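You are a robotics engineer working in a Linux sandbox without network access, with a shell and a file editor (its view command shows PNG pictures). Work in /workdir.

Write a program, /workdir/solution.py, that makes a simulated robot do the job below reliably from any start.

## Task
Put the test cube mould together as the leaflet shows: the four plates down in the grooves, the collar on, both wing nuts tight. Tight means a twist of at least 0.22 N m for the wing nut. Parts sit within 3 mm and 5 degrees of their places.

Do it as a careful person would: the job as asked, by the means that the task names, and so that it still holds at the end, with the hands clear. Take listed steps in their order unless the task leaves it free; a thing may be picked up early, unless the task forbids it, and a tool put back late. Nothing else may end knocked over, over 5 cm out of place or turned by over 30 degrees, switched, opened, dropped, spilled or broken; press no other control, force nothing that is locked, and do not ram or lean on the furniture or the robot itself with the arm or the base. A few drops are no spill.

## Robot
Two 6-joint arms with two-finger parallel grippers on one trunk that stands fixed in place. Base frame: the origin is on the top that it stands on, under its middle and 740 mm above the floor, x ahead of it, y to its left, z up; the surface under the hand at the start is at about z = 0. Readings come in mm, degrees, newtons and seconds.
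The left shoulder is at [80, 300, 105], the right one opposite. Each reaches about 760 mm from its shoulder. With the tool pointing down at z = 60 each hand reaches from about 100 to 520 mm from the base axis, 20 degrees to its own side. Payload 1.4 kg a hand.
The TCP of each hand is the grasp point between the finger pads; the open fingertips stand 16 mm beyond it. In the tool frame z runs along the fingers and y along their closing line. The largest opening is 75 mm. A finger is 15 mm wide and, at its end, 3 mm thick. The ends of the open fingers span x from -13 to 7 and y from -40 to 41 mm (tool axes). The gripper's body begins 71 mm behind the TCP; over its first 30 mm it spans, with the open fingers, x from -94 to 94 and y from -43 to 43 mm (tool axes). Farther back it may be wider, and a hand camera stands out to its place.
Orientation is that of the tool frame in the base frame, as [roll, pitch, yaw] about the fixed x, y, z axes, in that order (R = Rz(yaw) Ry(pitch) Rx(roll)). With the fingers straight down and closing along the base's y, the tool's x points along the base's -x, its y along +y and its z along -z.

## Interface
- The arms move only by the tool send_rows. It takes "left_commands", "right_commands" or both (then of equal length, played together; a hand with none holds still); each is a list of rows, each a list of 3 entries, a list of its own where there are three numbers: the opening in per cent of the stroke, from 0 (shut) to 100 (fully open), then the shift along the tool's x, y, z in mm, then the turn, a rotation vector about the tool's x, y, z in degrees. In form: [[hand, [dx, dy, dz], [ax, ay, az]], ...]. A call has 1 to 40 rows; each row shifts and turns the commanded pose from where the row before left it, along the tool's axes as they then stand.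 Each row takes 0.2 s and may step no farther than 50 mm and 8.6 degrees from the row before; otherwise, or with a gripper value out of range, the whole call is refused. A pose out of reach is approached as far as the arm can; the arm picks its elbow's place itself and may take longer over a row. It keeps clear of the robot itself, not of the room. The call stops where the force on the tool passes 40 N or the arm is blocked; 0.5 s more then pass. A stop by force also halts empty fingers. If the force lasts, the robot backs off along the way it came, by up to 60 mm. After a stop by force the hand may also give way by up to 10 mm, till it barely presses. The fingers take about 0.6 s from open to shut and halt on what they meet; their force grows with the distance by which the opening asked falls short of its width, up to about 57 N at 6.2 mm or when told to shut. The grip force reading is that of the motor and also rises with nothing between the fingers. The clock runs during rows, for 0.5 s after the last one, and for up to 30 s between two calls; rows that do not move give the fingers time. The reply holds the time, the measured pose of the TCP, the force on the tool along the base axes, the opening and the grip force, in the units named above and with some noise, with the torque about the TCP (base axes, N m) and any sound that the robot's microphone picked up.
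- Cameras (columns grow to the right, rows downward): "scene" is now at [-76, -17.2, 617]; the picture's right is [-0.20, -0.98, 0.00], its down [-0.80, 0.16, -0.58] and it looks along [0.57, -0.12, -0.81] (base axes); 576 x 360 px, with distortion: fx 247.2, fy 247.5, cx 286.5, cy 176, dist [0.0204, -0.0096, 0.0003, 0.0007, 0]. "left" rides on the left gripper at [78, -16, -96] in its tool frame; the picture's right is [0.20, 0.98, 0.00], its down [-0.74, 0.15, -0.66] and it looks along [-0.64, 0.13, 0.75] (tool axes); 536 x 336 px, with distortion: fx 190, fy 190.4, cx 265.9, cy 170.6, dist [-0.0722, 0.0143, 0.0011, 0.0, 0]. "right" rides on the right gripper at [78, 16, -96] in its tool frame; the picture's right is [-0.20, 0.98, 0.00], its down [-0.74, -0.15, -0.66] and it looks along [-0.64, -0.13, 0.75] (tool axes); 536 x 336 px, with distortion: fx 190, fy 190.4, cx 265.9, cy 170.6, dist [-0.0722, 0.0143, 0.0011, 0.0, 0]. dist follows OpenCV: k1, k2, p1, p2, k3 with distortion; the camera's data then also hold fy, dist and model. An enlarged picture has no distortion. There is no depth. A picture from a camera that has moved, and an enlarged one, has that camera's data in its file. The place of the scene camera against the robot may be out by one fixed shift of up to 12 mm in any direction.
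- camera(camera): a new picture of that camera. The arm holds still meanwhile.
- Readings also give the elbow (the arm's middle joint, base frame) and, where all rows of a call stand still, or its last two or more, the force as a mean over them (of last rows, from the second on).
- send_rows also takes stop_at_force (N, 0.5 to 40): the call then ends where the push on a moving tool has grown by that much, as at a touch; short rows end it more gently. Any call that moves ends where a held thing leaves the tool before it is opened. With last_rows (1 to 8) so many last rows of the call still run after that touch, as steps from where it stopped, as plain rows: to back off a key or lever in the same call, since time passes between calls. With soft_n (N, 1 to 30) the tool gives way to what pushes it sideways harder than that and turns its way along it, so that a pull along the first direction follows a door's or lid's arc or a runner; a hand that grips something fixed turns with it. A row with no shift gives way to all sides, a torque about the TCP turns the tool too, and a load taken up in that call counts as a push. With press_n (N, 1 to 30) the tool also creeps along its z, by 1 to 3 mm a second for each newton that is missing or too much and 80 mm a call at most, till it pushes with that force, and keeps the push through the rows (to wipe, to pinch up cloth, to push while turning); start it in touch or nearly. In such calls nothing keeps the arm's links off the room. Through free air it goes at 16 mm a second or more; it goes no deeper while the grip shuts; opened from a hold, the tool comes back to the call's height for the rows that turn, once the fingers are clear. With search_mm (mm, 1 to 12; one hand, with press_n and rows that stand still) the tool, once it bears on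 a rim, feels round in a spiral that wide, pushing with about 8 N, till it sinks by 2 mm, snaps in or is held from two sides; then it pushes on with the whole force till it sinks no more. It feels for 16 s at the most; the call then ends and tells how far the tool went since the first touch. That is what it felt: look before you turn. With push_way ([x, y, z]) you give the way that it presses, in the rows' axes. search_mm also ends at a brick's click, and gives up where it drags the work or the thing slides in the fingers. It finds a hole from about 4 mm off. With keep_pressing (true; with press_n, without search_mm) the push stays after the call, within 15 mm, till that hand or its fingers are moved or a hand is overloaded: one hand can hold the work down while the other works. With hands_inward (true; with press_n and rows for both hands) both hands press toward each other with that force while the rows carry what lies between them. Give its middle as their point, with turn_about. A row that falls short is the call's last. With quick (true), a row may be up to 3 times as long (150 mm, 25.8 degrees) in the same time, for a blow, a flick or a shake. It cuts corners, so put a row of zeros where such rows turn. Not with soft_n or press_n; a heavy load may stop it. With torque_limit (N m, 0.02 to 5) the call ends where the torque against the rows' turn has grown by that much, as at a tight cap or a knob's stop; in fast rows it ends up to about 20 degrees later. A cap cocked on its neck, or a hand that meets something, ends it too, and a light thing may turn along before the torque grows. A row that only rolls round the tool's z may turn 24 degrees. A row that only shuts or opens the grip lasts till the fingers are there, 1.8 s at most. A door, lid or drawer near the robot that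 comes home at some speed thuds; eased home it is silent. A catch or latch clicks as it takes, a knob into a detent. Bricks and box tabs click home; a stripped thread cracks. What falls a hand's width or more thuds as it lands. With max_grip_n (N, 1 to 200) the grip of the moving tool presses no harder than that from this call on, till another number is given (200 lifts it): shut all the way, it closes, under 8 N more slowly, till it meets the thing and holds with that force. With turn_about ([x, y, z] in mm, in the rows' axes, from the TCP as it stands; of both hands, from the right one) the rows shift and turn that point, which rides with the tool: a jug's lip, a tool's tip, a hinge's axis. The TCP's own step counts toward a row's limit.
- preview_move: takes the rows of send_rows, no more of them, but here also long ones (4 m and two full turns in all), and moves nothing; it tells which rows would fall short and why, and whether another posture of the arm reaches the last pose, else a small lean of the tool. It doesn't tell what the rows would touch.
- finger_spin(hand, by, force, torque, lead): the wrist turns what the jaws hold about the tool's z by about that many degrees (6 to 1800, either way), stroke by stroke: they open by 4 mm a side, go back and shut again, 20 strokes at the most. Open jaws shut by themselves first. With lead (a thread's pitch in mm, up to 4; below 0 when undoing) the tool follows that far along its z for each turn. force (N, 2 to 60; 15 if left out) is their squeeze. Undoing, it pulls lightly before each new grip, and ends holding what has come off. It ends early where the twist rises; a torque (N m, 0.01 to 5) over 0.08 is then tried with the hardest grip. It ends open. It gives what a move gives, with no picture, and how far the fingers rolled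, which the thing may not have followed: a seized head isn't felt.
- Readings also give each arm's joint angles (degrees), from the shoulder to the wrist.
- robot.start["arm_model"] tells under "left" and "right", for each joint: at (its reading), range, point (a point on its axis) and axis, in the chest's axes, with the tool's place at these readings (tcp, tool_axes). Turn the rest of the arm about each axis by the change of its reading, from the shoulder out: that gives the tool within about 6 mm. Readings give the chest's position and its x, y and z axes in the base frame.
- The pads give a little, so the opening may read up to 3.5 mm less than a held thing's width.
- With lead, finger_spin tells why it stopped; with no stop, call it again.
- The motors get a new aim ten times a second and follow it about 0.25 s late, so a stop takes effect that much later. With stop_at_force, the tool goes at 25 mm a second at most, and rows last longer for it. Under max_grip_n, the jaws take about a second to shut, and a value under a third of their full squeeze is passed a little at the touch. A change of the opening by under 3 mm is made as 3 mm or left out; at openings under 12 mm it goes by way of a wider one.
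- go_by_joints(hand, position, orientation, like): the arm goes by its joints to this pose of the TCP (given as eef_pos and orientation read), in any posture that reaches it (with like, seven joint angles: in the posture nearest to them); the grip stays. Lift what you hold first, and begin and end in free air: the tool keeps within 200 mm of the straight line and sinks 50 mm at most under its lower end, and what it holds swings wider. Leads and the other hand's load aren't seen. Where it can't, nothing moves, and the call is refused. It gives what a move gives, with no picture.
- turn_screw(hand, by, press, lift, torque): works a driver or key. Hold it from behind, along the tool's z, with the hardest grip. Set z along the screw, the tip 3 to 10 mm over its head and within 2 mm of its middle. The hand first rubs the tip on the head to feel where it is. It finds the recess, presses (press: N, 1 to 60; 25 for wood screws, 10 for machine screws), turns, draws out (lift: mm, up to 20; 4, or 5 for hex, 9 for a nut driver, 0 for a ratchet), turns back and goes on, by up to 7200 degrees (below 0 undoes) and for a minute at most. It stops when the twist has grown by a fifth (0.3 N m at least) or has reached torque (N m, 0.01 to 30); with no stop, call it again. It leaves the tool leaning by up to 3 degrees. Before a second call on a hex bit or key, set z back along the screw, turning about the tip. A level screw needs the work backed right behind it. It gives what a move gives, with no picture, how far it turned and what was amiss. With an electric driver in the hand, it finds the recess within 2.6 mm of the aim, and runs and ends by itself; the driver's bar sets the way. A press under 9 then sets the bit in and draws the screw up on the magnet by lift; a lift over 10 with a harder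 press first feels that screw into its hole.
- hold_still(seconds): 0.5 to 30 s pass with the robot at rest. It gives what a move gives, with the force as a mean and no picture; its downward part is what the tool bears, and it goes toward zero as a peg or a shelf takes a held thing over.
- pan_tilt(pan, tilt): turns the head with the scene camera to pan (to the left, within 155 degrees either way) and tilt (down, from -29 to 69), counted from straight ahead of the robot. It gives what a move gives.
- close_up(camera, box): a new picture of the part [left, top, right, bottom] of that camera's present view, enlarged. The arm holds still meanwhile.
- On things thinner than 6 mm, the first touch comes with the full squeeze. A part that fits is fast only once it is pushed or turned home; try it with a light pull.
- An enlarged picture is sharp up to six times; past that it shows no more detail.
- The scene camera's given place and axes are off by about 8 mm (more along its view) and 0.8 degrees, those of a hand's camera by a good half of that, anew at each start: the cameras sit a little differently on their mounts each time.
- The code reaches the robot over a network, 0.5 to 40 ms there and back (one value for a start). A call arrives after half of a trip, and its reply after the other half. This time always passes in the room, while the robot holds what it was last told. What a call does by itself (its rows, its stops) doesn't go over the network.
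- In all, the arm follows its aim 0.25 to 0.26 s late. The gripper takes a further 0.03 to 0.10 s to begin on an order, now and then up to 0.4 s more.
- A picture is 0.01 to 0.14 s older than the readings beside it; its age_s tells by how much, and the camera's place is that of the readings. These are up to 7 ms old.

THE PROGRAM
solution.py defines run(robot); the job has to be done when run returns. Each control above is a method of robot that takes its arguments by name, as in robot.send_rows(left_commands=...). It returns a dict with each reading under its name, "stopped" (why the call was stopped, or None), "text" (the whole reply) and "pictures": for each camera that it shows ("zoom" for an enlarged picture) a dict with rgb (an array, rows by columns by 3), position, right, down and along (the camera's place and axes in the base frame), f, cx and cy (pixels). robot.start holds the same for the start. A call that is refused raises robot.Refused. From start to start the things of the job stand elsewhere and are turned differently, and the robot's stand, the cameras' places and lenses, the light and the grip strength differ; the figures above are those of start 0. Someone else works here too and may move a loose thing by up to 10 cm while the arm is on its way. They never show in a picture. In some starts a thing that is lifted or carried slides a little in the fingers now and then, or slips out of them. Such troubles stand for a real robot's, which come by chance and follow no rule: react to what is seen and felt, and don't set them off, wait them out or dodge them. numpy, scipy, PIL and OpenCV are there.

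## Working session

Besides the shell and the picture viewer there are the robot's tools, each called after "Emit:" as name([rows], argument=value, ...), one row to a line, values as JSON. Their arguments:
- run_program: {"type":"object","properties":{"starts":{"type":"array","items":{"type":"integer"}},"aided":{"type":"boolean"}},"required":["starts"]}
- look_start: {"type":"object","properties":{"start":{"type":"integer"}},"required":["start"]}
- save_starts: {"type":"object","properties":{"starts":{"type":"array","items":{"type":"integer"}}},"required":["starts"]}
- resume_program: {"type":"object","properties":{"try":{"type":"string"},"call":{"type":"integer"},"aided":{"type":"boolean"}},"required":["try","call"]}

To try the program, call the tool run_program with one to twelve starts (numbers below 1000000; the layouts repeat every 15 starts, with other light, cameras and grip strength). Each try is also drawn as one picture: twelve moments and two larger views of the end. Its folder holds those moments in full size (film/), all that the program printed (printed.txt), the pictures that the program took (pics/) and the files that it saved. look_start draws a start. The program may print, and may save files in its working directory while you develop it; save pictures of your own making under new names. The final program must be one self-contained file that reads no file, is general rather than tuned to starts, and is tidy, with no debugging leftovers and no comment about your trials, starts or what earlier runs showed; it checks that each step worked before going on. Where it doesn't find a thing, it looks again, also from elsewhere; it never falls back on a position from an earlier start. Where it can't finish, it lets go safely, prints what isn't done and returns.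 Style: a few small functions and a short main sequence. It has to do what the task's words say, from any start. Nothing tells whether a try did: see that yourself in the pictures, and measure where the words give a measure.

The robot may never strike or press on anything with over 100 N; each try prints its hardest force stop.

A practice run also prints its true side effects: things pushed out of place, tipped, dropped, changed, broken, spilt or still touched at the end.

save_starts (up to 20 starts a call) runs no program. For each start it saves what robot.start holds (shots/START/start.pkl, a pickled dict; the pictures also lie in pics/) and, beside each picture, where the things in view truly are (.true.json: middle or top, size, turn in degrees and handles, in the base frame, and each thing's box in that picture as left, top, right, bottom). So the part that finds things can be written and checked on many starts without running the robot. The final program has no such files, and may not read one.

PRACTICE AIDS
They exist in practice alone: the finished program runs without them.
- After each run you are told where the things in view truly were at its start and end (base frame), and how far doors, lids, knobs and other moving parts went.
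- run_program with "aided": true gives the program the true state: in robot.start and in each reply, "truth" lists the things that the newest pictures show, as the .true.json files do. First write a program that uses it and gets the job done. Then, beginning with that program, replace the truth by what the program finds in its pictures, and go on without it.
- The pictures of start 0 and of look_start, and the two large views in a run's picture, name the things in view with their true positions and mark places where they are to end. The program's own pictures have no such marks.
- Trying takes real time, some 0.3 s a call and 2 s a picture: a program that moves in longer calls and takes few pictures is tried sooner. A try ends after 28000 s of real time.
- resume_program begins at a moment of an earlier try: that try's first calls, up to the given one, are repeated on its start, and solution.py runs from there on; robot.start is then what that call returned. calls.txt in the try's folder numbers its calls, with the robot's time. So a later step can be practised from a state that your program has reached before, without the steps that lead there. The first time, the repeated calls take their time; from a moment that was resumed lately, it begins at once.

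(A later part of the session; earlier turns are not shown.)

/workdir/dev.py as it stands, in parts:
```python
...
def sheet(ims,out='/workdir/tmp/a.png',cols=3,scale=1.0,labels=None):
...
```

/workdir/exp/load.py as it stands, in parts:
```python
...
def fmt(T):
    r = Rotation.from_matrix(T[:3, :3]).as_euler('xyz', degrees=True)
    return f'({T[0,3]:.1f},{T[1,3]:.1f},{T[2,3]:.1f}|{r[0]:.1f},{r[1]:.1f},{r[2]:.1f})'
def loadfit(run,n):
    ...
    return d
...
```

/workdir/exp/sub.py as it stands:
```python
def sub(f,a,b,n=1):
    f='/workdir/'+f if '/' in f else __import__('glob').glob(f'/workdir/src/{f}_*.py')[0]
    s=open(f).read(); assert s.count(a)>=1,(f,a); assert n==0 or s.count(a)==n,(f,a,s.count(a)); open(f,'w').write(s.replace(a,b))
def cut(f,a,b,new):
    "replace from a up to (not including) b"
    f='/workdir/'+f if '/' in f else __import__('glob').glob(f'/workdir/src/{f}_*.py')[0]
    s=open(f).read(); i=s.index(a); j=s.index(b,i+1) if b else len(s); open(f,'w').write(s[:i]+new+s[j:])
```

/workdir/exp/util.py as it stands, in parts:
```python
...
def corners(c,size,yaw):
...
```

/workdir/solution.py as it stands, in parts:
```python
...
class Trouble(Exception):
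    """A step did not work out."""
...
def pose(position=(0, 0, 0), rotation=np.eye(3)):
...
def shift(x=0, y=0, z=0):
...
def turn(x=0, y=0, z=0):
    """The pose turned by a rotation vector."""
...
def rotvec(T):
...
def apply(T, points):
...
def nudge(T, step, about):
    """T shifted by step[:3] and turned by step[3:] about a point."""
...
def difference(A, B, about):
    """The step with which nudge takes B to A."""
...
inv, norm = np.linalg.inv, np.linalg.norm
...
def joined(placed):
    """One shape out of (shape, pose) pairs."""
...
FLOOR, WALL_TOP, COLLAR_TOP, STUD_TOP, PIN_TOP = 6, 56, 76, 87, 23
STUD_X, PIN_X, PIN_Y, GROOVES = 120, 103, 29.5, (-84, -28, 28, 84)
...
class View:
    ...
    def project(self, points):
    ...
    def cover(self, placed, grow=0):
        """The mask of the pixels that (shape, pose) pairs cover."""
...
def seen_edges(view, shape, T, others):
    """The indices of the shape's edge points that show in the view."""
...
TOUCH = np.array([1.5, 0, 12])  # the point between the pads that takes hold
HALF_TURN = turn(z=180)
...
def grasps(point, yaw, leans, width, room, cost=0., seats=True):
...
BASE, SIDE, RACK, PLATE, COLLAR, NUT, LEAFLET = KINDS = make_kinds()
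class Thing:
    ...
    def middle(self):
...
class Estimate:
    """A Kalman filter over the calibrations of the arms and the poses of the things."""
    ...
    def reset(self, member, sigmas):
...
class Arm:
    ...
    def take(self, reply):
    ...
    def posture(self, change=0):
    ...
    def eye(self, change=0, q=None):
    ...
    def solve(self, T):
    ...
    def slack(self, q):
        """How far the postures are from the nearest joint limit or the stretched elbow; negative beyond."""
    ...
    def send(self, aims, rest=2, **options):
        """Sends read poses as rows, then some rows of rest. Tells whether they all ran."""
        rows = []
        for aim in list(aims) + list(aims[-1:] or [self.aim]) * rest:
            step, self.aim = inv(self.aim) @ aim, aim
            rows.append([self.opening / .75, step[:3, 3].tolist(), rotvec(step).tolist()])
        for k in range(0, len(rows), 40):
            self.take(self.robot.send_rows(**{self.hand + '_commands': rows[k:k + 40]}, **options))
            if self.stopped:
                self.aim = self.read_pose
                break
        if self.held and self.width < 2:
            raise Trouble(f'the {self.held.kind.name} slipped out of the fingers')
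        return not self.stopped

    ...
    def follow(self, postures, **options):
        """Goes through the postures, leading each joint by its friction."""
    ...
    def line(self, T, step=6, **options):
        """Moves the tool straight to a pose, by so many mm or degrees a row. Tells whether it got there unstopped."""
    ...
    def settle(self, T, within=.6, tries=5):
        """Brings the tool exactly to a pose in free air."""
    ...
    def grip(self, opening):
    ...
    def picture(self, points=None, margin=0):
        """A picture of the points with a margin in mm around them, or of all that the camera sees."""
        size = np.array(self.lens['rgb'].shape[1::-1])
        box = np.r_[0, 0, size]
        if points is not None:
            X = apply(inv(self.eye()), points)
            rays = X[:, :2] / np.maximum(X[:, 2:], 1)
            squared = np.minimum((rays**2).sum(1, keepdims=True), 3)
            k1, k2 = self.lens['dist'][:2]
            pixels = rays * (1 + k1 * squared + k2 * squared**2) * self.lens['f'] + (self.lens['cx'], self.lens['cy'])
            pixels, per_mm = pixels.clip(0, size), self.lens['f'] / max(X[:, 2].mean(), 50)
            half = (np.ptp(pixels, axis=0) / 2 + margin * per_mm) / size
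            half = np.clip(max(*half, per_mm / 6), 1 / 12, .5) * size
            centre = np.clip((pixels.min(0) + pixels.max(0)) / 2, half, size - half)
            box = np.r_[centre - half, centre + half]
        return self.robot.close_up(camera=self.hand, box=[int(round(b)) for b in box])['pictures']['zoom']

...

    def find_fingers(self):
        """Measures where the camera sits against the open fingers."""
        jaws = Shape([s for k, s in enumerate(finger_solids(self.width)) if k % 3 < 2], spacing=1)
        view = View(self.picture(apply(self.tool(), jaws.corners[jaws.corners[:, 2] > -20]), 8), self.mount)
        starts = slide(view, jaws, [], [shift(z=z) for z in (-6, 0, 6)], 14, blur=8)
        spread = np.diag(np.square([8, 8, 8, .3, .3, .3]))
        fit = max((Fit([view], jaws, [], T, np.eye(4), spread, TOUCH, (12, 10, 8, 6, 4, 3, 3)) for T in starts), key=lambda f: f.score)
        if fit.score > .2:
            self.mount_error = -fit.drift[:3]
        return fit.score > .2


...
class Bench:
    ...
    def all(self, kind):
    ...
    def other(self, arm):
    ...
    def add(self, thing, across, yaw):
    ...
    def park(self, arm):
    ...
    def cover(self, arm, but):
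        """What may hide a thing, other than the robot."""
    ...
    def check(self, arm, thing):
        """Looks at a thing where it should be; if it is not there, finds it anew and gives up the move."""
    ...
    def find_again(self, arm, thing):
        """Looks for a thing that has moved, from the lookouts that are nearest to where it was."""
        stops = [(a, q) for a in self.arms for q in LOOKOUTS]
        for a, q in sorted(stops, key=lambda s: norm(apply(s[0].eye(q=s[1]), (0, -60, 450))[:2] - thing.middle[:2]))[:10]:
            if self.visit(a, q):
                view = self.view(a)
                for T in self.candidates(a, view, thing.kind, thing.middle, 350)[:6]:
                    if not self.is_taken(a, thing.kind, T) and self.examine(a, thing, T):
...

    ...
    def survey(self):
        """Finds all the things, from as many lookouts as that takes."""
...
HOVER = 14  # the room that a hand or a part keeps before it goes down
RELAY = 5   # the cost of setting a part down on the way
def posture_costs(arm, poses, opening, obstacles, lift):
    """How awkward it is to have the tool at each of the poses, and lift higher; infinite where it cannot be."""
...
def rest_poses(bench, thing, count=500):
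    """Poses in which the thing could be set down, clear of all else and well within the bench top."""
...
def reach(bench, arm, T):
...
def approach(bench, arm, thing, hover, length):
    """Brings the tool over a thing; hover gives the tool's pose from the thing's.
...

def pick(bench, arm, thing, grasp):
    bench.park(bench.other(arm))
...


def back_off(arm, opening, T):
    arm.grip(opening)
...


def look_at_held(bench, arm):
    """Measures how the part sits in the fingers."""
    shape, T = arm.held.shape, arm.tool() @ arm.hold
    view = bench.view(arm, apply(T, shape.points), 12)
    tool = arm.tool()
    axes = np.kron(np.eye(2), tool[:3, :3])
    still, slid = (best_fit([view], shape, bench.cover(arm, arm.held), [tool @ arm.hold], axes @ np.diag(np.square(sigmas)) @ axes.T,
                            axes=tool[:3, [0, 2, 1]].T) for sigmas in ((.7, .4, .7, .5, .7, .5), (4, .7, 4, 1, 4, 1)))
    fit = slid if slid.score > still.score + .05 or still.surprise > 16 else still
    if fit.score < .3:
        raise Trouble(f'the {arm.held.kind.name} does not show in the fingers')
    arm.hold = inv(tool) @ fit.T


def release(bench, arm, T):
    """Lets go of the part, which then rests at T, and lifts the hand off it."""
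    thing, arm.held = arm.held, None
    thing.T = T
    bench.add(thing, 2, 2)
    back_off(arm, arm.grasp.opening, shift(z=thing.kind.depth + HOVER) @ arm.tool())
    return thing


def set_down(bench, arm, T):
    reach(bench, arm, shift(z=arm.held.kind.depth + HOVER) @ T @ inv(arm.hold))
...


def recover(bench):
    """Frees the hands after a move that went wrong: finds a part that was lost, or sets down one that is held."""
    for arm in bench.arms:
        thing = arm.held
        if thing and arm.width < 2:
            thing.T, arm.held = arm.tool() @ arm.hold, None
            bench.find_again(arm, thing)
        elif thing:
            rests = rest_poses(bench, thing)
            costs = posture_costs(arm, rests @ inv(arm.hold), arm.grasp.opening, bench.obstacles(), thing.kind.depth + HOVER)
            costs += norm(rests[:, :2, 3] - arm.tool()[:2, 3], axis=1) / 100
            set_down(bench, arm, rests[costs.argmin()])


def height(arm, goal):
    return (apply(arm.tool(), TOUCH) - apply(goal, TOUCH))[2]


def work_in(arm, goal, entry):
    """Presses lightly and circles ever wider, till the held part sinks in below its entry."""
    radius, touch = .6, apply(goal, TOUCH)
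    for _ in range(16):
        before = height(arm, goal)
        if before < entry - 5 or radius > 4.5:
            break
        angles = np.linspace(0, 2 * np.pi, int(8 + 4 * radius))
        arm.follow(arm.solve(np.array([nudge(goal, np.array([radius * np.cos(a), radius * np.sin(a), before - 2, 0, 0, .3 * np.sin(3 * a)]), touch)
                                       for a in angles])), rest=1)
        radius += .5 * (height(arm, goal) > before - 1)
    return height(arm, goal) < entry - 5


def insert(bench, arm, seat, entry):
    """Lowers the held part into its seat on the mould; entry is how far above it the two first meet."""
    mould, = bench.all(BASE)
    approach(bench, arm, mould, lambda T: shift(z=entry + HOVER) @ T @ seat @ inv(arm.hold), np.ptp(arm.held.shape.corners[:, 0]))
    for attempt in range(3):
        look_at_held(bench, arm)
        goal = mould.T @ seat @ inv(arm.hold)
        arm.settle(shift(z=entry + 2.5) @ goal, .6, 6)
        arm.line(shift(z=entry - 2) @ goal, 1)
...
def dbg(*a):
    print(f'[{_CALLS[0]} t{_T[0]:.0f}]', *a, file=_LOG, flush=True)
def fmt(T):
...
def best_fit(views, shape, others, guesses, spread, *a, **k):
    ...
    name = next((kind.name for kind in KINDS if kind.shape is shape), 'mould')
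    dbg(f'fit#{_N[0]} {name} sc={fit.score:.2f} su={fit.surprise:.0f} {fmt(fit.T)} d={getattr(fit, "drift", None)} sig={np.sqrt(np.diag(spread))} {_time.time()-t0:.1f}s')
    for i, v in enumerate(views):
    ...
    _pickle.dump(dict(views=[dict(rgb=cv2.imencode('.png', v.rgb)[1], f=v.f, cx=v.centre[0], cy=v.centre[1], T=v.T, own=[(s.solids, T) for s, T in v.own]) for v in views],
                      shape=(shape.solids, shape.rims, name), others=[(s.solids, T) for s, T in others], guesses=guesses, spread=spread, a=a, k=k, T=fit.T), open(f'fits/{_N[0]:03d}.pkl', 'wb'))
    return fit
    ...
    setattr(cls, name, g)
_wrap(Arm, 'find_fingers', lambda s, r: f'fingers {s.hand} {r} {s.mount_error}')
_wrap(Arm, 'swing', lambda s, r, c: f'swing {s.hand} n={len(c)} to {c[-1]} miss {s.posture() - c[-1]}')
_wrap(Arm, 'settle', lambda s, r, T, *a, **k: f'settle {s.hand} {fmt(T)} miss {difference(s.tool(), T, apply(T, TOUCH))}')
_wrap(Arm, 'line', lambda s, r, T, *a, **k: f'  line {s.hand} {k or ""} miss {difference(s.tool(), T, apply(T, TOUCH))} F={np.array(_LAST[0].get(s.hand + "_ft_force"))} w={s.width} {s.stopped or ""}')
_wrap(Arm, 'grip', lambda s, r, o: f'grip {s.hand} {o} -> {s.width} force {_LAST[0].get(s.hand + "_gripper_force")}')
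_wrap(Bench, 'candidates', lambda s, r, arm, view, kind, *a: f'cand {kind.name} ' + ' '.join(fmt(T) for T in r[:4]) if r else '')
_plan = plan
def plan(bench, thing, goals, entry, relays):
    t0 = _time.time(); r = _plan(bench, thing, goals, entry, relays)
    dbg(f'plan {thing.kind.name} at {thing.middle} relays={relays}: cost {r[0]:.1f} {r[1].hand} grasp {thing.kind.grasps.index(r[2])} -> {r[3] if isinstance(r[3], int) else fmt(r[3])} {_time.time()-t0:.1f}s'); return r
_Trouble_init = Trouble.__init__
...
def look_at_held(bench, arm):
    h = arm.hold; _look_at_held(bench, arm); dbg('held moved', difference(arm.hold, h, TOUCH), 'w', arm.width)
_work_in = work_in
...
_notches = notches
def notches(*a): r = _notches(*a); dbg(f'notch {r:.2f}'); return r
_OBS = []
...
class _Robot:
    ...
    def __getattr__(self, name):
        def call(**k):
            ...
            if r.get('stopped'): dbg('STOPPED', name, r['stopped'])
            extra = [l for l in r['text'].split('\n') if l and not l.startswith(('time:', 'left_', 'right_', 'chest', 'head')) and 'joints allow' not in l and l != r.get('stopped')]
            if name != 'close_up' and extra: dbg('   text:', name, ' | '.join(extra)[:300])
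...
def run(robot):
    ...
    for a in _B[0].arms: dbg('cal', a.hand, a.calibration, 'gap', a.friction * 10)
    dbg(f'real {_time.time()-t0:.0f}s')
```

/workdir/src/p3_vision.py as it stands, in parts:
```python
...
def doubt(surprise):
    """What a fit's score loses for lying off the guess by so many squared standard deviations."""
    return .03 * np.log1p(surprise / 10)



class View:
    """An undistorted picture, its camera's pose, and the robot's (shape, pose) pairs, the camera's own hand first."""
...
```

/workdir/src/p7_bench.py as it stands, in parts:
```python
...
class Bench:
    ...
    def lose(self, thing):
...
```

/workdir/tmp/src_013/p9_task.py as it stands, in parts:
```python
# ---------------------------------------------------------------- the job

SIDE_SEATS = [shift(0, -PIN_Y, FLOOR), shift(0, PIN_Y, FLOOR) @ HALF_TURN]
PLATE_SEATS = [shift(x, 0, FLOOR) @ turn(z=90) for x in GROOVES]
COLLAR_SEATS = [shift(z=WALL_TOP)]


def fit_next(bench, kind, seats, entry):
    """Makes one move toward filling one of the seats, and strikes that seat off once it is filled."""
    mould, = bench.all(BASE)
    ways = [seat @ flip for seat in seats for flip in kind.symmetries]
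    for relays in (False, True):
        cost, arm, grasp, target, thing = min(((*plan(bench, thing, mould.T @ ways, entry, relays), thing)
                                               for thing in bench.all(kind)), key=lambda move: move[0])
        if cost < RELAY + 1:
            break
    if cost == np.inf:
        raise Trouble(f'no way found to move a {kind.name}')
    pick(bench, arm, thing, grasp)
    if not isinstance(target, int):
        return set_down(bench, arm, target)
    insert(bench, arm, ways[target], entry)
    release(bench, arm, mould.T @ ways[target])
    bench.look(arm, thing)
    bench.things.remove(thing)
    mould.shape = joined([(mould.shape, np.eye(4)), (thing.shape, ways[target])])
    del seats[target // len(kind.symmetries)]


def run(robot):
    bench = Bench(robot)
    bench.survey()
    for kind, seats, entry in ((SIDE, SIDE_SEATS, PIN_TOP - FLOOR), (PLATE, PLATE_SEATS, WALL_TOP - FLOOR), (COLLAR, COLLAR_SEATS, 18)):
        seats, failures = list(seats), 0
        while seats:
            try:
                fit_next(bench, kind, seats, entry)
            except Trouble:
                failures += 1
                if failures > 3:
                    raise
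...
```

```bash
cd /workdir; python3 - <<'E'
exec(open('exp/sub.py').read())
sub('p3','surprise / 10)\n\n\n\nclass','surprise / 10)\n\n\nclass')
cut('p5','        rows = []\n','        if self.held and self.width < 2','''        rows, last = [], self.aim
        for aim in list(aims) + list(aims[-1:] or [last]) * rest:
            move = difference(aim, last, last[:3, 3])
            shares = np.linspace(0, 1, int(max(norm(move[:3]) / 48, norm(move[3:]) / 8.4)) + 2)[1:]
            for via in [nudge(last, share * move, last[:3, 3]) for share in shares]:
                step, last = inv(last) @ via, via
                rows.append((via, [self.opening / .75, step[:3, 3].tolist(), rotvec(step).tolist()]))
        for k in range(0, len(rows), 40):
            vias, commands = zip(*rows[k:k + 40])
            self.take(self.robot.send_rows(**{self.hand + '_commands': list(commands)}, **options))
            self.aim = self.read_pose if self.stopped else vias[-1]
            if self.stopped:
                break
''')
sub('p8','''    bench.things.remove(thing)
    off =''','''    bench.things.remove(thing)
    off =''')
cut('p8','def pick(','def back_off','''def take_hold(arm, grasp, T, depth):
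    """Goes down from above and shuts the fingers on a part at T. Tells whether they have it as they should."""
    goal = T @ grasp.T
    arm.settle(shift(z=depth + 4) @ goal, 1.2)
    if arm.line(goal, stop_at_force=22):
        arm.settle(goal, 1, 2)
        arm.grip(0)
    if arm.stopped or not -4 < arm.width - grasp.width < 1.5:
        back_off(arm, grasp.opening, shift(z=depth + HOVER) @ goal)
        return False
    return True


def pick(bench, arm, thing, grasp):
    bench.park(bench.other(arm))
    arm.grip(grasp.opening)
    up = shift(z=thing.kind.depth + HOVER)
    approach(bench, arm, thing, lambda T: up @ T @ grasp.T, np.ptp(thing.shape.corners[:, 0]))
    if not take_hold(arm, grasp, thing.T, thing.kind.depth):
        raise Trouble(f'the {thing.kind.name} was not caught')
    bench.things.remove(thing)
    off = difference(inv(arm.tool()) @ thing.T, inv(grasp.T), TOUCH)
    arm.held, arm.grasp, arm.hold = thing, grasp, nudge(inv(grasp.T), off * (1, 0, 1, 0, 1, 0), TOUCH)
    arm.line(up @ thing.T @ grasp.T)
    look_at_held(bench, arm)


''')
cut('p8','def look_at_held','def release','''def look_at_held(bench, arm):
    """Measures how the part sits in the fingers, where it may have stayed or slid."""
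    shape, loose = arm.held.shape, 1 + arm.held.kind.wobble
    view = bench.view(arm, apply(arm.tool() @ arm.hold, shape.points), 12)
    tool = arm.tool()
    axes = np.kron(np.eye(2), tool[:3, :3])
    still, slid = (best_fit(view, shape, bench.cover(arm, arm.held), [tool @ arm.hold], axes @ np.diag(np.square(sigmas)) @ axes.T)
                   for sigmas in ((.7, .4, .7, .3 * loose, .6 * loose, .4 * loose), (4, .5, 4, .4 * loose, 4 * loose, .6 * loose)))
    fit = slid if slid.score > still.score + .04 or still.surprise > 16 else still
    if fit.score < .3:
        raise Trouble(f'the {arm.held.kind.name} does not show in the fingers')
    arm.hold = inv(tool) @ fit.T


''')
cut('p8','def release','def set_down','''def release(bench, arm, T):
    """Lets go of the part, which should then rest at T, lifts the hand off it and looks at it."""
    thing, arm.held = arm.held, None
    thing.T = T
    bench.add(thing, 1.5, 1 + thing.kind.wobble)
    back_off(arm, arm.grasp.opening, shift(z=thing.kind.depth + HOVER) @ arm.tool())
    bench.check(arm, thing)


''')
cut('p8','def recover',None,'''def recover(bench):
    """Puts things right after a move that went wrong: finds what was lost, and sets down what is still held."""
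    for arm in bench.arms:
        if arm.held and arm.width < 2:
            arm.held.T = arm.tool() @ arm.hold
            bench.lost.append(arm.held)
            arm.held = None
    if bench.lost:
        bench.find_again()
    for arm in bench.arms:
        if arm.held:
            rests = rest_poses(bench, arm.held)
            costs = posture_costs(arm, rests @ inv(arm.hold), arm.grasp.opening, bench.obstacles(), arm.held.kind.depth + HOVER)
            if np.isinf(costs).all():
                raise Trouble(f'no place found to set the {arm.held.kind.name} down')
            set_down(bench, arm, rests[(costs + norm(rests[:, :2, 3] - arm.tool()[:2, 3], axis=1) / 100).argmin()])


# ---------------------------------------------------------------- putting a part in its place

class Fitting:
    """How the parts of one kind go onto the mould.

    Each seat takes a part in so many ways round. The part first meets the mould entry mm above its seat,
    at two places span mm from its middle. It is tilted by tilt, so that these go in one after the other.
    """

    def __init__(self, kind, seats, ways, entry, span, tilt=0):
        self.kind, self.seats, self.entry, self.span, self.tilt = kind, seats, entry, span, tilt
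        self.ways = [turn(z=360 * k / ways) for k in range(ways)]

    def entering(self, depth, lean, press=0, sway=0, phase=0):
        """The pose against its seat for a part that is in by depth, with its end on the side of lean low and drawn outward."""
        lean *= np.clip((8 - depth) / 4.5, 0, 1) * bool(self.tilt)
        x = lean * np.clip(depth + .5, -1.2, 1.5) + sway * np.cos(phase) * (.3 if self.tilt else 1)
        return (shift(x, sway * np.sin(phase), self.entry - depth - press) @ turn(y=lean * self.tilt)
                @ turn(z=np.degrees(.9 * sway * np.cos(phase) / self.span)))


def work_in(arm, fitting, seat, lean, depth):
    """Presses lightly and sways the held part ever wider till it is in by depth. Tells whether it got there."""
    sway, before = .7, -99
    for _ in range(14):
        now = fitting.entry - (inv(seat) @ arm.tool() @ arm.hold)[2, 3]
        sway, before = sway + .5 * (now < before + 1), now
        if now > depth or sway > 3.5:
            break
        ways = [fitting.entering(now, lean, 2.5, sway, phase) for phase in np.linspace(0, 2 * np.pi, int(4 + 8 * sway))]
        arm.follow(arm.solve(seat @ ways @ inv(arm.hold)), rest=1)
    return now > depth


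def insert(bench, arm, fitting, place):
    """Lowers the held part into its place on the mould."""
    def tool_pose(mould, depth, lean):
        return mould @ place @ fitting.entering(depth, lean) @ inv(arm.hold)

    mould = bench.mould
    lean = max((1, -1), key=lambda way: arm.slack(arm.solve(tool_pose(mould.T, -HOVER, way))))
    approach(bench, arm, mould, lambda T: tool_pose(T, -HOVER, lean), np.ptp(arm.held.shape.corners[:, 0]))
    for _ in range(3):
        look_at_held(bench, arm)
        seat = mould.T @ place
        arm.settle(tool_pose(mould.T, -2.5 - fitting.tilt / 2, lean), .7, 4)
        arm.line(shift(z=-4.5 - fitting.tilt / 2) @ tool_pose(mould.T, -2.5 - fitting.tilt / 2, lean), 1)
        if work_in(arm, fitting, seat, lean, min(6, fitting.entry - 1.5)):
            now = inv(seat) @ arm.tool() @ arm.hold
            arm.line(seat @ shift(*now[:2, 3], -2.5) @ turn(z=rotvec(now)[2]) @ inv(arm.hold), 3, stop_at_force=25)
            if work_in(arm, fitting, seat, lean, fitting.entry - 2):
                return
        arm.line(tool_pose(mould.T, -8, lean))
        bench.check(arm, mould)
    raise Trouble(f'the {arm.held.kind.name} does not go in')


# ---------------------------------------------------------------- turning a nut

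PITCH = 1.25
TIGHT = .3  # N m
NUT_LIFT = 24
TURNING_GRASPS = (grasps((0, 0, 17), 90, (0, -13, 13, -26, -39, -50), 39, 18)
                  + grasps((0, 0, 8.5), 0, (0, -13, 13, -26, -39, -50), 16, 18, .5))


def screwed(T, angles):
    return np.array([T @ shift(z=-PITCH * angle / 360) @ turn(z=-angle) for angle in angles])


def free_turn(arm, T, tool, opening, obstacles):
    """How far the arm can screw a nut down from T, with the tool at this pose in the nut's frame."""
    angles = np.arange(0, 226, 7.5)
    poses = screwed(T, angles) @ tool
    good = np.isfinite(posture_costs(arm, poses, opening, obstacles, NUT_LIFT)) & (arm.slack(arm.solve(poses)) > 2)
    return angles[np.logical_and.accumulate(good)].max(initial=0)


def screw(arm, T, angle, step, limit):
    """Screws the gripped nut down from T. Tells how far it turned, and whether the twist ended that."""
    start = arm.tool()
    angles = np.linspace(0, angle, int(angle / step) + 2)[1:]
    free = arm.follow(arm.solve(screwed(T, angles) @ inv(T) @ start), torque_limit=limit)
    return (-rotvec(inv(T) @ arm.tool() @ inv(start) @ T)[2] + 45) % 360 - 45, not free


def on_axis(bench, nut, stud):
    """The nut's pose, set straight on its stud."""
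    seen = inv(bench.mould.T) @ nut.T
    return bench.mould.T @ shift(stud, 0, seen[2, 3]) @ turn(z=np.degrees(np.arctan2(seen[1, 0], seen[0, 0])))


def stroke(bench, nut, stud):
    """Takes hold of a nut on its stud and turns it as far as one grip goes. Tells whether it is then tight."""
    obstacles, T = bench.obstacles(nut), on_axis(bench, nut, stud)
    options = [(free_turn(arm, T, grasp.T, grasp.opening, obstacles), arm, grasp) for arm in bench.arms for grasp in TURNING_GRASPS]
    angle, arm, grasp = max(options, key=lambda o: min(o[0], 180) * (1 - .2 * o[2].cost) - norm(o[1].tool()[:2, 3] - T[:2, 3]) / 10)
    if not angle:
        raise Trouble('the nut is out of reach')
    bench.park(bench.other(arm))
    arm.grip(grasp.opening)
    reach(bench, arm, shift(z=NUT_LIFT) @ T @ grasp.T)
    bench.check(arm, bench.mould)
    bench.check(arm, nut)
    T = on_axis(bench, nut, stud)
    if not take_hold(arm, grasp, T, NUT_LIFT - 6):
        raise Trouble('the nut was not caught')
    try:
        low = (inv(bench.mould.T) @ T)[2, 3] - COLLAR_TOP < 2.5
        turned, stuck = screw(arm, T, angle, 3 if low else 7.5, TIGHT)
        nut.T = screwed(T, [turned])[0]
        bench.estimate.reset(nut, (.5, .5, .5, 1, 1, 8))
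    finally:
        back_off(arm, grasp.opening, shift(z=NUT_LIFT) @ arm.tool())
    return stuck and low
''')
open('src/p9_task.py','w').write('''

# ---------------------------------------------------------------- the job

FITTINGS = (Fitting(SIDE, [shift(0, -PIN_Y, FLOOR), shift(0, PIN_Y, FLOOR) @ HALF_TURN], 1, PIN_TOP - FLOOR, PIN_X),
            Fitting(PLATE, [shift(x, 0, FLOOR) @ turn(z=90) for x in GROOVES], 2, WALL_TOP - FLOOR, 26.5, 5),
            Fitting(COLLAR, [shift(z=WALL_TOP)], 2, STUD_TOP - COLLAR_TOP + 7, STUD_X),
            Fitting(NUT, [shift(x, 0, STUD_TOP - 3) for x in (-STUD_X, STUD_X)], 24, 3, np.inf))


def bring(bench, fitting, seats):
    """Makes one move toward filling one of the seats: a part goes in, or to a rest from which it can."""
    places = [seat @ way for seat in seats for way in fitting.ways]
    for relays in (False, True):
        cost, arm, grasp, target, thing = min(((*plan(bench, thing, bench.mould.T @ places, fitting.entry, relays), thing)
                                               for thing in bench.all(fitting.kind)), key=lambda move: move[0])
        if cost < RELAY + 1:
            break
    if cost == np.inf:
        bench.lose(thing)
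        raise Trouble(f'no way found to move a {fitting.kind.name}')
    pick(bench, arm, thing, grasp)
    if not isinstance(target, int):
        return set_down(bench, arm, target)
    insert(bench, arm, fitting, places[target])
    T = bench.mould.T @ places[target]
    if fitting.kind is NUT:
        angle = min(free_turn(arm, T, inv(arm.hold), grasp.opening, bench.obstacles()), 120)
        T = screwed(T, [screw(arm, T, angle, 5, TIGHT)[0]])[0]
    release(bench, arm, T)


def sits_in(bench, thing, fitting, seat):
    """Whether a part was last seen in this seat; for a nut, whether it is on that stud."""
    seen = inv(bench.mould.T @ seat) @ thing.T
    if fitting.kind is NUT:
        return norm(seen[:2, 3]) < 5 and abs(seen[2, 3]) < 12
    return norm(seen[:3, 3]) < 2.5 and min(norm(rotvec(seen @ way)) for way in fitting.ways) < 3


def advance(bench, fitting, seats):
    """Makes the next move with the parts of one kind, and strikes off the seat of a part that is home."""
    for k, seat in enumerate(seats):
        for thing in bench.all(fitting.kind):
            if sits_in(bench, thing, fitting, seat):
                if fitting.kind is not NUT or stroke(bench, thing, seat[0, 3]):
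                    place = inv(bench.mould.T) @ on_axis(bench, thing, seat[0, 3]) if fitting.kind is NUT else seat
                    bench.mould.shape = joined([(bench.mould.shape, np.eye(4)), (thing.shape, place)])
                    bench.things.remove(thing)
                    del seats[k]
                return
    bring(bench, fitting, seats)


def fit_all(bench, fitting, seats):
    """Fills the seats, taking up the work again after what goes wrong."""
    failures = 0
    for _ in range(120):
        if not seats:
            return
        try:
            recover(bench)
            advance(bench, fitting, seats)
        except Trouble as trouble:
            print('Once more:', trouble)
            failures += 1
            if failures > 6:
                break
    raise Trouble(f'it does not work with a {fitting.kind.name}')


def clear_hands(bench):
    try:
        bench.lost.clear()
        recover(bench)
        for arm in bench.arms:
            bench.park(arm)
    except Trouble as trouble:
        print('The hands may not be clear:', trouble)


def run(robot):
    bench = Bench(robot)
    empty = {fitting: list(fitting.seats) for fitting in FITTINGS}
    try:
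        bench.survey()
        for fitting, seats in empty.items():
            fit_all(bench, fitting, seats)
    except (Trouble, robot.Refused) as trouble:
        print('Giving up:', trouble)
    clear_hands(bench)
    undone = [f'{len(seats)} x {fitting.kind.name}' for fitting, seats in empty.items() if seats]
    print('Not done: ' + ', '.join(undone) if undone else 'The mould is together and both nuts are tight.')
''')
E
cat > exp/debug.py <<'E'


# ---------------------------------------------------------------- DEBUG LAYER (practice only)
import time as _time, pickle as _pickle, os as _os, traceback as _tb, io as _io, builtins as _bi
np.set_printoptions(precision=1, suppress=True, linewidth=200)
_LOG = open('dbg.txt', 'w'); _N = [0]; _CALLS = [0]; _T = [0.]
_os.makedirs('fits', exist_ok=True); _os.makedirs('states', exist_ok=True)
def dbg(*a):
    _bi.print(f'[{_CALLS[0]} t{_T[0]:.0f}]', *a, file=_LOG, flush=True)
def print(*a):
    dbg('PRINT', *a)
    if not str(a[0]).startswith('Once'): _bi.print(*a)
def fmt(T):
    r = Rotation.from_matrix(T[:3, :3]).as_euler('xyz', degrees=True)
    return f'({T[0,3]:.1f},{T[1,3]:.1f},{T[2,3]:.1f}|{r[0]:.1f},{r[1]:.1f},{r[2]:.1f})'
def draw(view, shape, T, others, im=None, colour=(255, 0, 255)):
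    if im is None: im = cv2.resize(view.rgb, None, fx=2, fy=2, interpolation=cv2.INTER_CUBIC)
    for u, v in view.project(apply(T, shape.points[seen_edges(view, shape, T, others)])) * 2 + .5:
        cv2.circle(im, (int(u * 8), int(v * 8)), 6, colour, -1, cv2.LINE_AA, 3)
    return im
_best_fit = best_fit; _LASTVIEW = [None, None]
def best_fit(view, shape, others, guesses, spread, *a, **k):
    t0 = _time.time(); fit = _best_fit(view, shape, others, guesses, spread, *a, **k); _N[0] += 1
    name = next((kind.name for kind in KINDS if kind.shape is shape), 'mould' if len(shape.solids) > 7 else 'jaws')
    dbg(f'fit#{_N[0]} {name} sc={fit.score:.2f} su={fit.surprise:.0f} {fmt(fit.T)} d={getattr(fit, "drift", None)} sig={np.sqrt(np.diag(spread))} {_time.time()-t0:.1f}s')
    _pickle.dump(dict(views=[dict(rgb=cv2.imencode('.jpg', v.rgb, [1, 95, cv2.IMWRITE_JPEG_SAMPLING_FACTOR, cv2.IMWRITE_JPEG_SAMPLING_FACTOR_444])[1], f=v.f, cx=v.centre[0], cy=v.centre[1], T=v.T, own=[(s.solids, T) for s, T in v.own]) for v in [view]],
                      shape=([np.float32(s) for s in shape.solids], shape.rims, name), others=[([np.float32(x) for x in s.solids], T) for s, T in others], guesses=guesses, spread=spread, a=a, k=k, T=fit.T), open(f'fits/{_N[0]:03d}.pkl', 'wb'))
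    return fit
def _wrap(cls, name, show):
    f = getattr(cls, name)
    def g(self, *a, **k):
        r = f(self, *a, **k)
        s = show(self, r, *a, **k)
        if s: dbg(s)
        return r
    setattr(cls, name, g)
_wrap(Arm, 'find_fingers', lambda s, r: f'fingers {s.hand} {r} {s.mount_error}')
_wrap(Arm, 'swing', lambda s, r, c: f'swing {s.hand} n={len(c)} to {c[-1]} miss {s.posture() - c[-1]}')
_wrap(Arm, 'settle', lambda s, r, T, *a, **k: f'settle {s.hand} {fmt(T)} miss {difference(s.tool(), T, apply(T, TOUCH))}')
_wrap(Arm, 'line', lambda s, r, T, *a, **k: f'  line {s.hand} {k or ""} miss {difference(s.tool(), T, apply(T, TOUCH))} F={np.array(_LAST[0].get(s.hand + "_ft_force"))} w={s.width} {s.stopped or ""}')
_wrap(Arm, 'grip', lambda s, r, o: f'grip {s.hand} {o} -> {s.width} force {_LAST[0].get(s.hand + "_gripper_force")}')
_wrap(Bench, 'candidates', lambda s, r, arm, view, kind, *a: f'cand {kind.name} ' + ' '.join(fmt(T) for T in r[:4]) if r else '')
_wrap(Bench, 'survey', lambda s, r: 'SURVEY ' + ' '.join(f'{t.kind.name}{t.middle.round()}' for t in s.things))
_plan = plan
def plan(bench, thing, goals, entry, relays):
    t0 = _time.time(); r = _plan(bench, thing, goals, entry, relays)
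    dbg(f'plan {thing.kind.name} at {thing.middle} relays={relays}: cost {r[0]:.1f} {r[1].hand} grasp {thing.kind.grasps.index(r[2])} -> {r[3] if isinstance(r[3], int) else fmt(r[3])} {_time.time()-t0:.1f}s'); return r
_Trouble_init = Trouble.__init__
def _ti(self, *a): dbg('TROUBLE', *a); _Trouble_init(self, *a)
Trouble.__init__ = _ti
_look_at_held = look_at_held
def look_at_held(bench, arm):
    h = arm.hold; _look_at_held(bench, arm); dbg('held moved', difference(arm.hold, h, TOUCH), 'w', arm.width)
_work_in = work_in
def work_in(arm, fitting, seat, lean, depth):
    f = arm.follow; tr = []
    def show():
        P = inv(seat) @ arm.tool() @ arm.hold; tr.append(np.r_[P[:3, 3], rotvec(P)] - (0, 0, fitting.entry, 0, 0, 0))
    def g(*a, **k): r = f(*a, **k); show(); return r
    show(); arm.follow = g
    try: r = _work_in(arm, fitting, seat, lean, depth)
    finally: del arm.follow
    dbg(f'WORK {arm.held.kind.name} to {depth} {r} n={len(tr) - 1} z={np.array(tr)[:, 2]} first={tr[0]} last={tr[-1]}'); return r
_screw = screw
def screw(arm, T, angle, step, limit):
    t = arm.twist; z = arm.tool()[2, 3]; r = _screw(arm, T, angle, step, limit)
    dbg(f'SCREW {arm.hand} {fmt(T)} want {angle} step {step} -> {r[0]:.1f} {r[1]} twist {t} -> {arm.twist} dz {arm.tool()[2, 3] - z:.1f} w {arm.width} F={np.array(_LAST[0].get(arm.hand + "_ft_force"))}'); return r
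_notches = notches
def notches(*a): r = _notches(*a); dbg(f'notch {r:.2f}'); return r
_OBS = []
_absorb = Estimate.absorb
def absorb(self, arm, thing, fit):
    _OBS.append(dict(n=_N[0], hand=arm.hand, read=arm.read_pose, mount=pose(arm.mount_error) @ arm.mount, eye=arm.eye(), T=fit.T, info=fit.information, kind=thing.kind.name, id=id(thing), cal=arm.calibration.copy(),
                     about=apply(fit.T, thing.shape.middle), score=fit.score, held=arm.held and arm.held.kind.name, way=arm.way))
    _pickle.dump(_OBS, open('obs.pkl', 'wb')); _absorb(self, arm, thing, fit)
Estimate.absorb = absorb
_LAST = [{}]
class _Robot:
    def __init__(self, robot): self._r, self.start, self.Refused = robot, robot.start, robot.Refused
    def __getattr__(self, name):
        def call(**k):
            _CALLS[0] += 1
            try: r = getattr(self._r, name)(**k)
            except self.Refused as e:
                dbg('REFUSED', name, e); raise
            if 'time' in r: _T[0] = r['time']; _LAST[0] = r
            if r.get('stopped'): dbg('STOPPED', name, r['stopped'])
            extra = [l for l in r['text'].split('\n') if l and not l.startswith(('time:', 'left_', 'right_', 'chest', 'head')) and 'joints allow' not in l and l != r.get('stopped')]
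            if name != 'close_up' and extra: dbg('   text:', name, ' | '.join(extra)[:300])
            return r
        return call
_Bench_init = Bench.__init__; _B = []
def _init(self, robot): _B.append(self); _Bench_init(self, robot)
Bench.__init__ = _init
# ---- saved states, for resume_program
def _named():
    d = {c.__name__: c for c in (Arm, Bench, Thing, Estimate, Shape)}
    for kind in KINDS:
        d['kind' + kind.name] = kind; d['shape' + kind.name] = kind.shape
        d.update({f'grasp{kind.name}{i}': g for i, g in enumerate(kind.grasps)})
    return d
class _P(_pickle.Pickler):
    def persistent_id(self, o):
        if isinstance(o, _Robot): return 'robot'
        if isinstance(o, np.ndarray) and o.dtype == np.uint8 and o.ndim == 3: return ('rgb', o.shape)
        return self.ids.get(id(o))
class _U(_pickle.Unpickler):
    def persistent_load(self, k): return np.zeros(k[1], np.uint8) if isinstance(k, tuple) else self.names[k]
_advance = advance
def advance(bench, fitting, seats):
    with open(f'states/{_CALLS[0]:04d}_{fitting.kind.name}{len(seats)}.pkl', 'wb') as f:
        p = _P(f); p.ids = {id(v): k for k, v in _named().items()}; p.dump((bench, fitting.kind.name, seats, _N[0], _CALLS[0]))
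    n = len(seats); _advance(bench, fitting, seats)
    if len(seats) < n: dbg('HOME', fitting.kind.name)
def _resume(robot, path):
    u = _U(open(path, 'rb')); u.names = dict(_named(), robot=robot)
    bench, name, left, _N[0], _CALLS[0] = u.load(); _B.append(bench)
    names = [f.kind.name for f in FITTINGS]
    try:
        for fitting in FITTINGS[names.index(name):]:
            fit_all(bench, fitting, left if fitting.kind.name == name else list(fitting.seats))
    except Trouble as t: print('Giving up:', t)
    clear_hands(bench)
_run = run
def run(robot):
    t0 = _time.time()
    try: _resume(_Robot(robot), RESUME) if 'RESUME' in globals() else _run(_Robot(robot))
    except Exception:
        dbg(_tb.format_exc()); _bi.print(_tb.format_exc().split('\n')[-2])
    for t in _B[0].things: dbg('thing', t.kind.name, t.middle, fmt(t.T))
    for a in _B[0].arms: dbg('cal', a.hand, a.calibration, 'gap', a.friction * 10)
    dbg(f'real {_time.time()-t0:.0f}s')
E
cat > build.sh <<'E'
#!/bin/bash
# build.sh            -> final solution; build.sh dbg [extra files appended after the debug layer]
cd /workdir
if [ "$1" = dbg ]; then shift; cat src/p[1-9]_*.py exp/debug.py "$@" > solution.py; else cat src/p[1-9]_*.py > solution.py; fi
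python3 -c "import ast;ast.parse(open('/workdir/solution.py').read())" && wc -l solution.py
E
cat > fits.sh <<'E'
#!/bin/bash
# fits.sh RUN SCALE COLS n n n ...   (n may be RUN:n)
cd /workdir && python3 - "$@" <<'P'
exec(open('exp/load.py').read())
r,s,c,*ns=sys.argv[1:]; ims=[]
for n in ns:
    if ':' in n: r,n=n.split(':')
    d=loadfit(r,int(n)); ims.append(draw(d['views'][0],d['shape'],d['T'],d['others']))
sheet(ims,'tmp/a.png',int(c),float(s),ns)
P
E
df -h /workdir | tail -1; du -sh runs/013_start4/*; python3 -c "import cv2; print(cv2.IMWRITE_JPEG_SAMPLING_FACTOR_444)"; cat dev.py
```

```text
/dev/vda        252G  2.0G   80G   3% /
12K	runs/013_start4/calls.txt
64K	runs/013_start4/dbg.txt
3.0M	runs/013_start4/film
1.6M	runs/013_start4/film.png
48M	runs/013_start4/fits
100K	runs/013_start4/obs.pkl
29M	runs/013_start4/pics
0	runs/013_start4/printed.txt
68K	runs/013_start4/solution.py
1118481
import numpy as np, cv2, pickle
def sheet(ims,out='/workdir/tmp/a.png',cols=3,scale=1.0,labels=None):
    ims=[cv2.resize(i,None,fx=scale,fy=scale,interpolation=cv2.INTER_AREA if scale<1 else cv2.INTER_CUBIC) for i in ims]
    h=max(i.shape[0] for i in ims); w=max(i.shape[1] for i in ims); rows=(len(ims)+cols-1)//cols
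    M=np.zeros((h*rows,w*cols,3),np.uint8)
    for k,i in enumerate(ims):
        i=i.copy()
        if labels: cv2.putText(i,str(labels[k]),(4,14),0,0.5,(255,255,0),1)
        M[k//cols*h:k//cols*h+i.shape[0],k%cols*w:k%cols*w+i.shape[1]]=i
    cv2.imwrite(out,M[:,:,::-1])
```

```bash
cd /workdir && ls && wc -l src/*.py && cat build.sh
```

```text
build.sh
dev.py
exp
fits.sh
mont.py
pics
runs
shots
show.sh
solution.py
src
start0
tmp
   45 src/kin0.py
  113 src/p1_geometry.py
  141 src/p2_shapes.py
  249 src/p3_vision.py
  118 src/p4_things.py
  170 src/p5_arm.py
  133 src/p6_space.py
  203 src/p7_bench.py
  274 src/p8_handling.py
   93 src/p9_task.py
  155 src/shape0.py
 1694 total
#!/bin/bash
# build.sh            -> final solution; build.sh dbg [extra files appended after the debug layer]
cd /workdir
if [ "$1" = dbg ]; then shift; cat src/p[1-9]_*.py exp/debug.py "$@" > solution.py; else cat src/p[1-9]_*.py > solution.py; fi
python3 -c "import ast;ast.parse(open('/workdir/solution.py').read())" && wc -l solution.py
```

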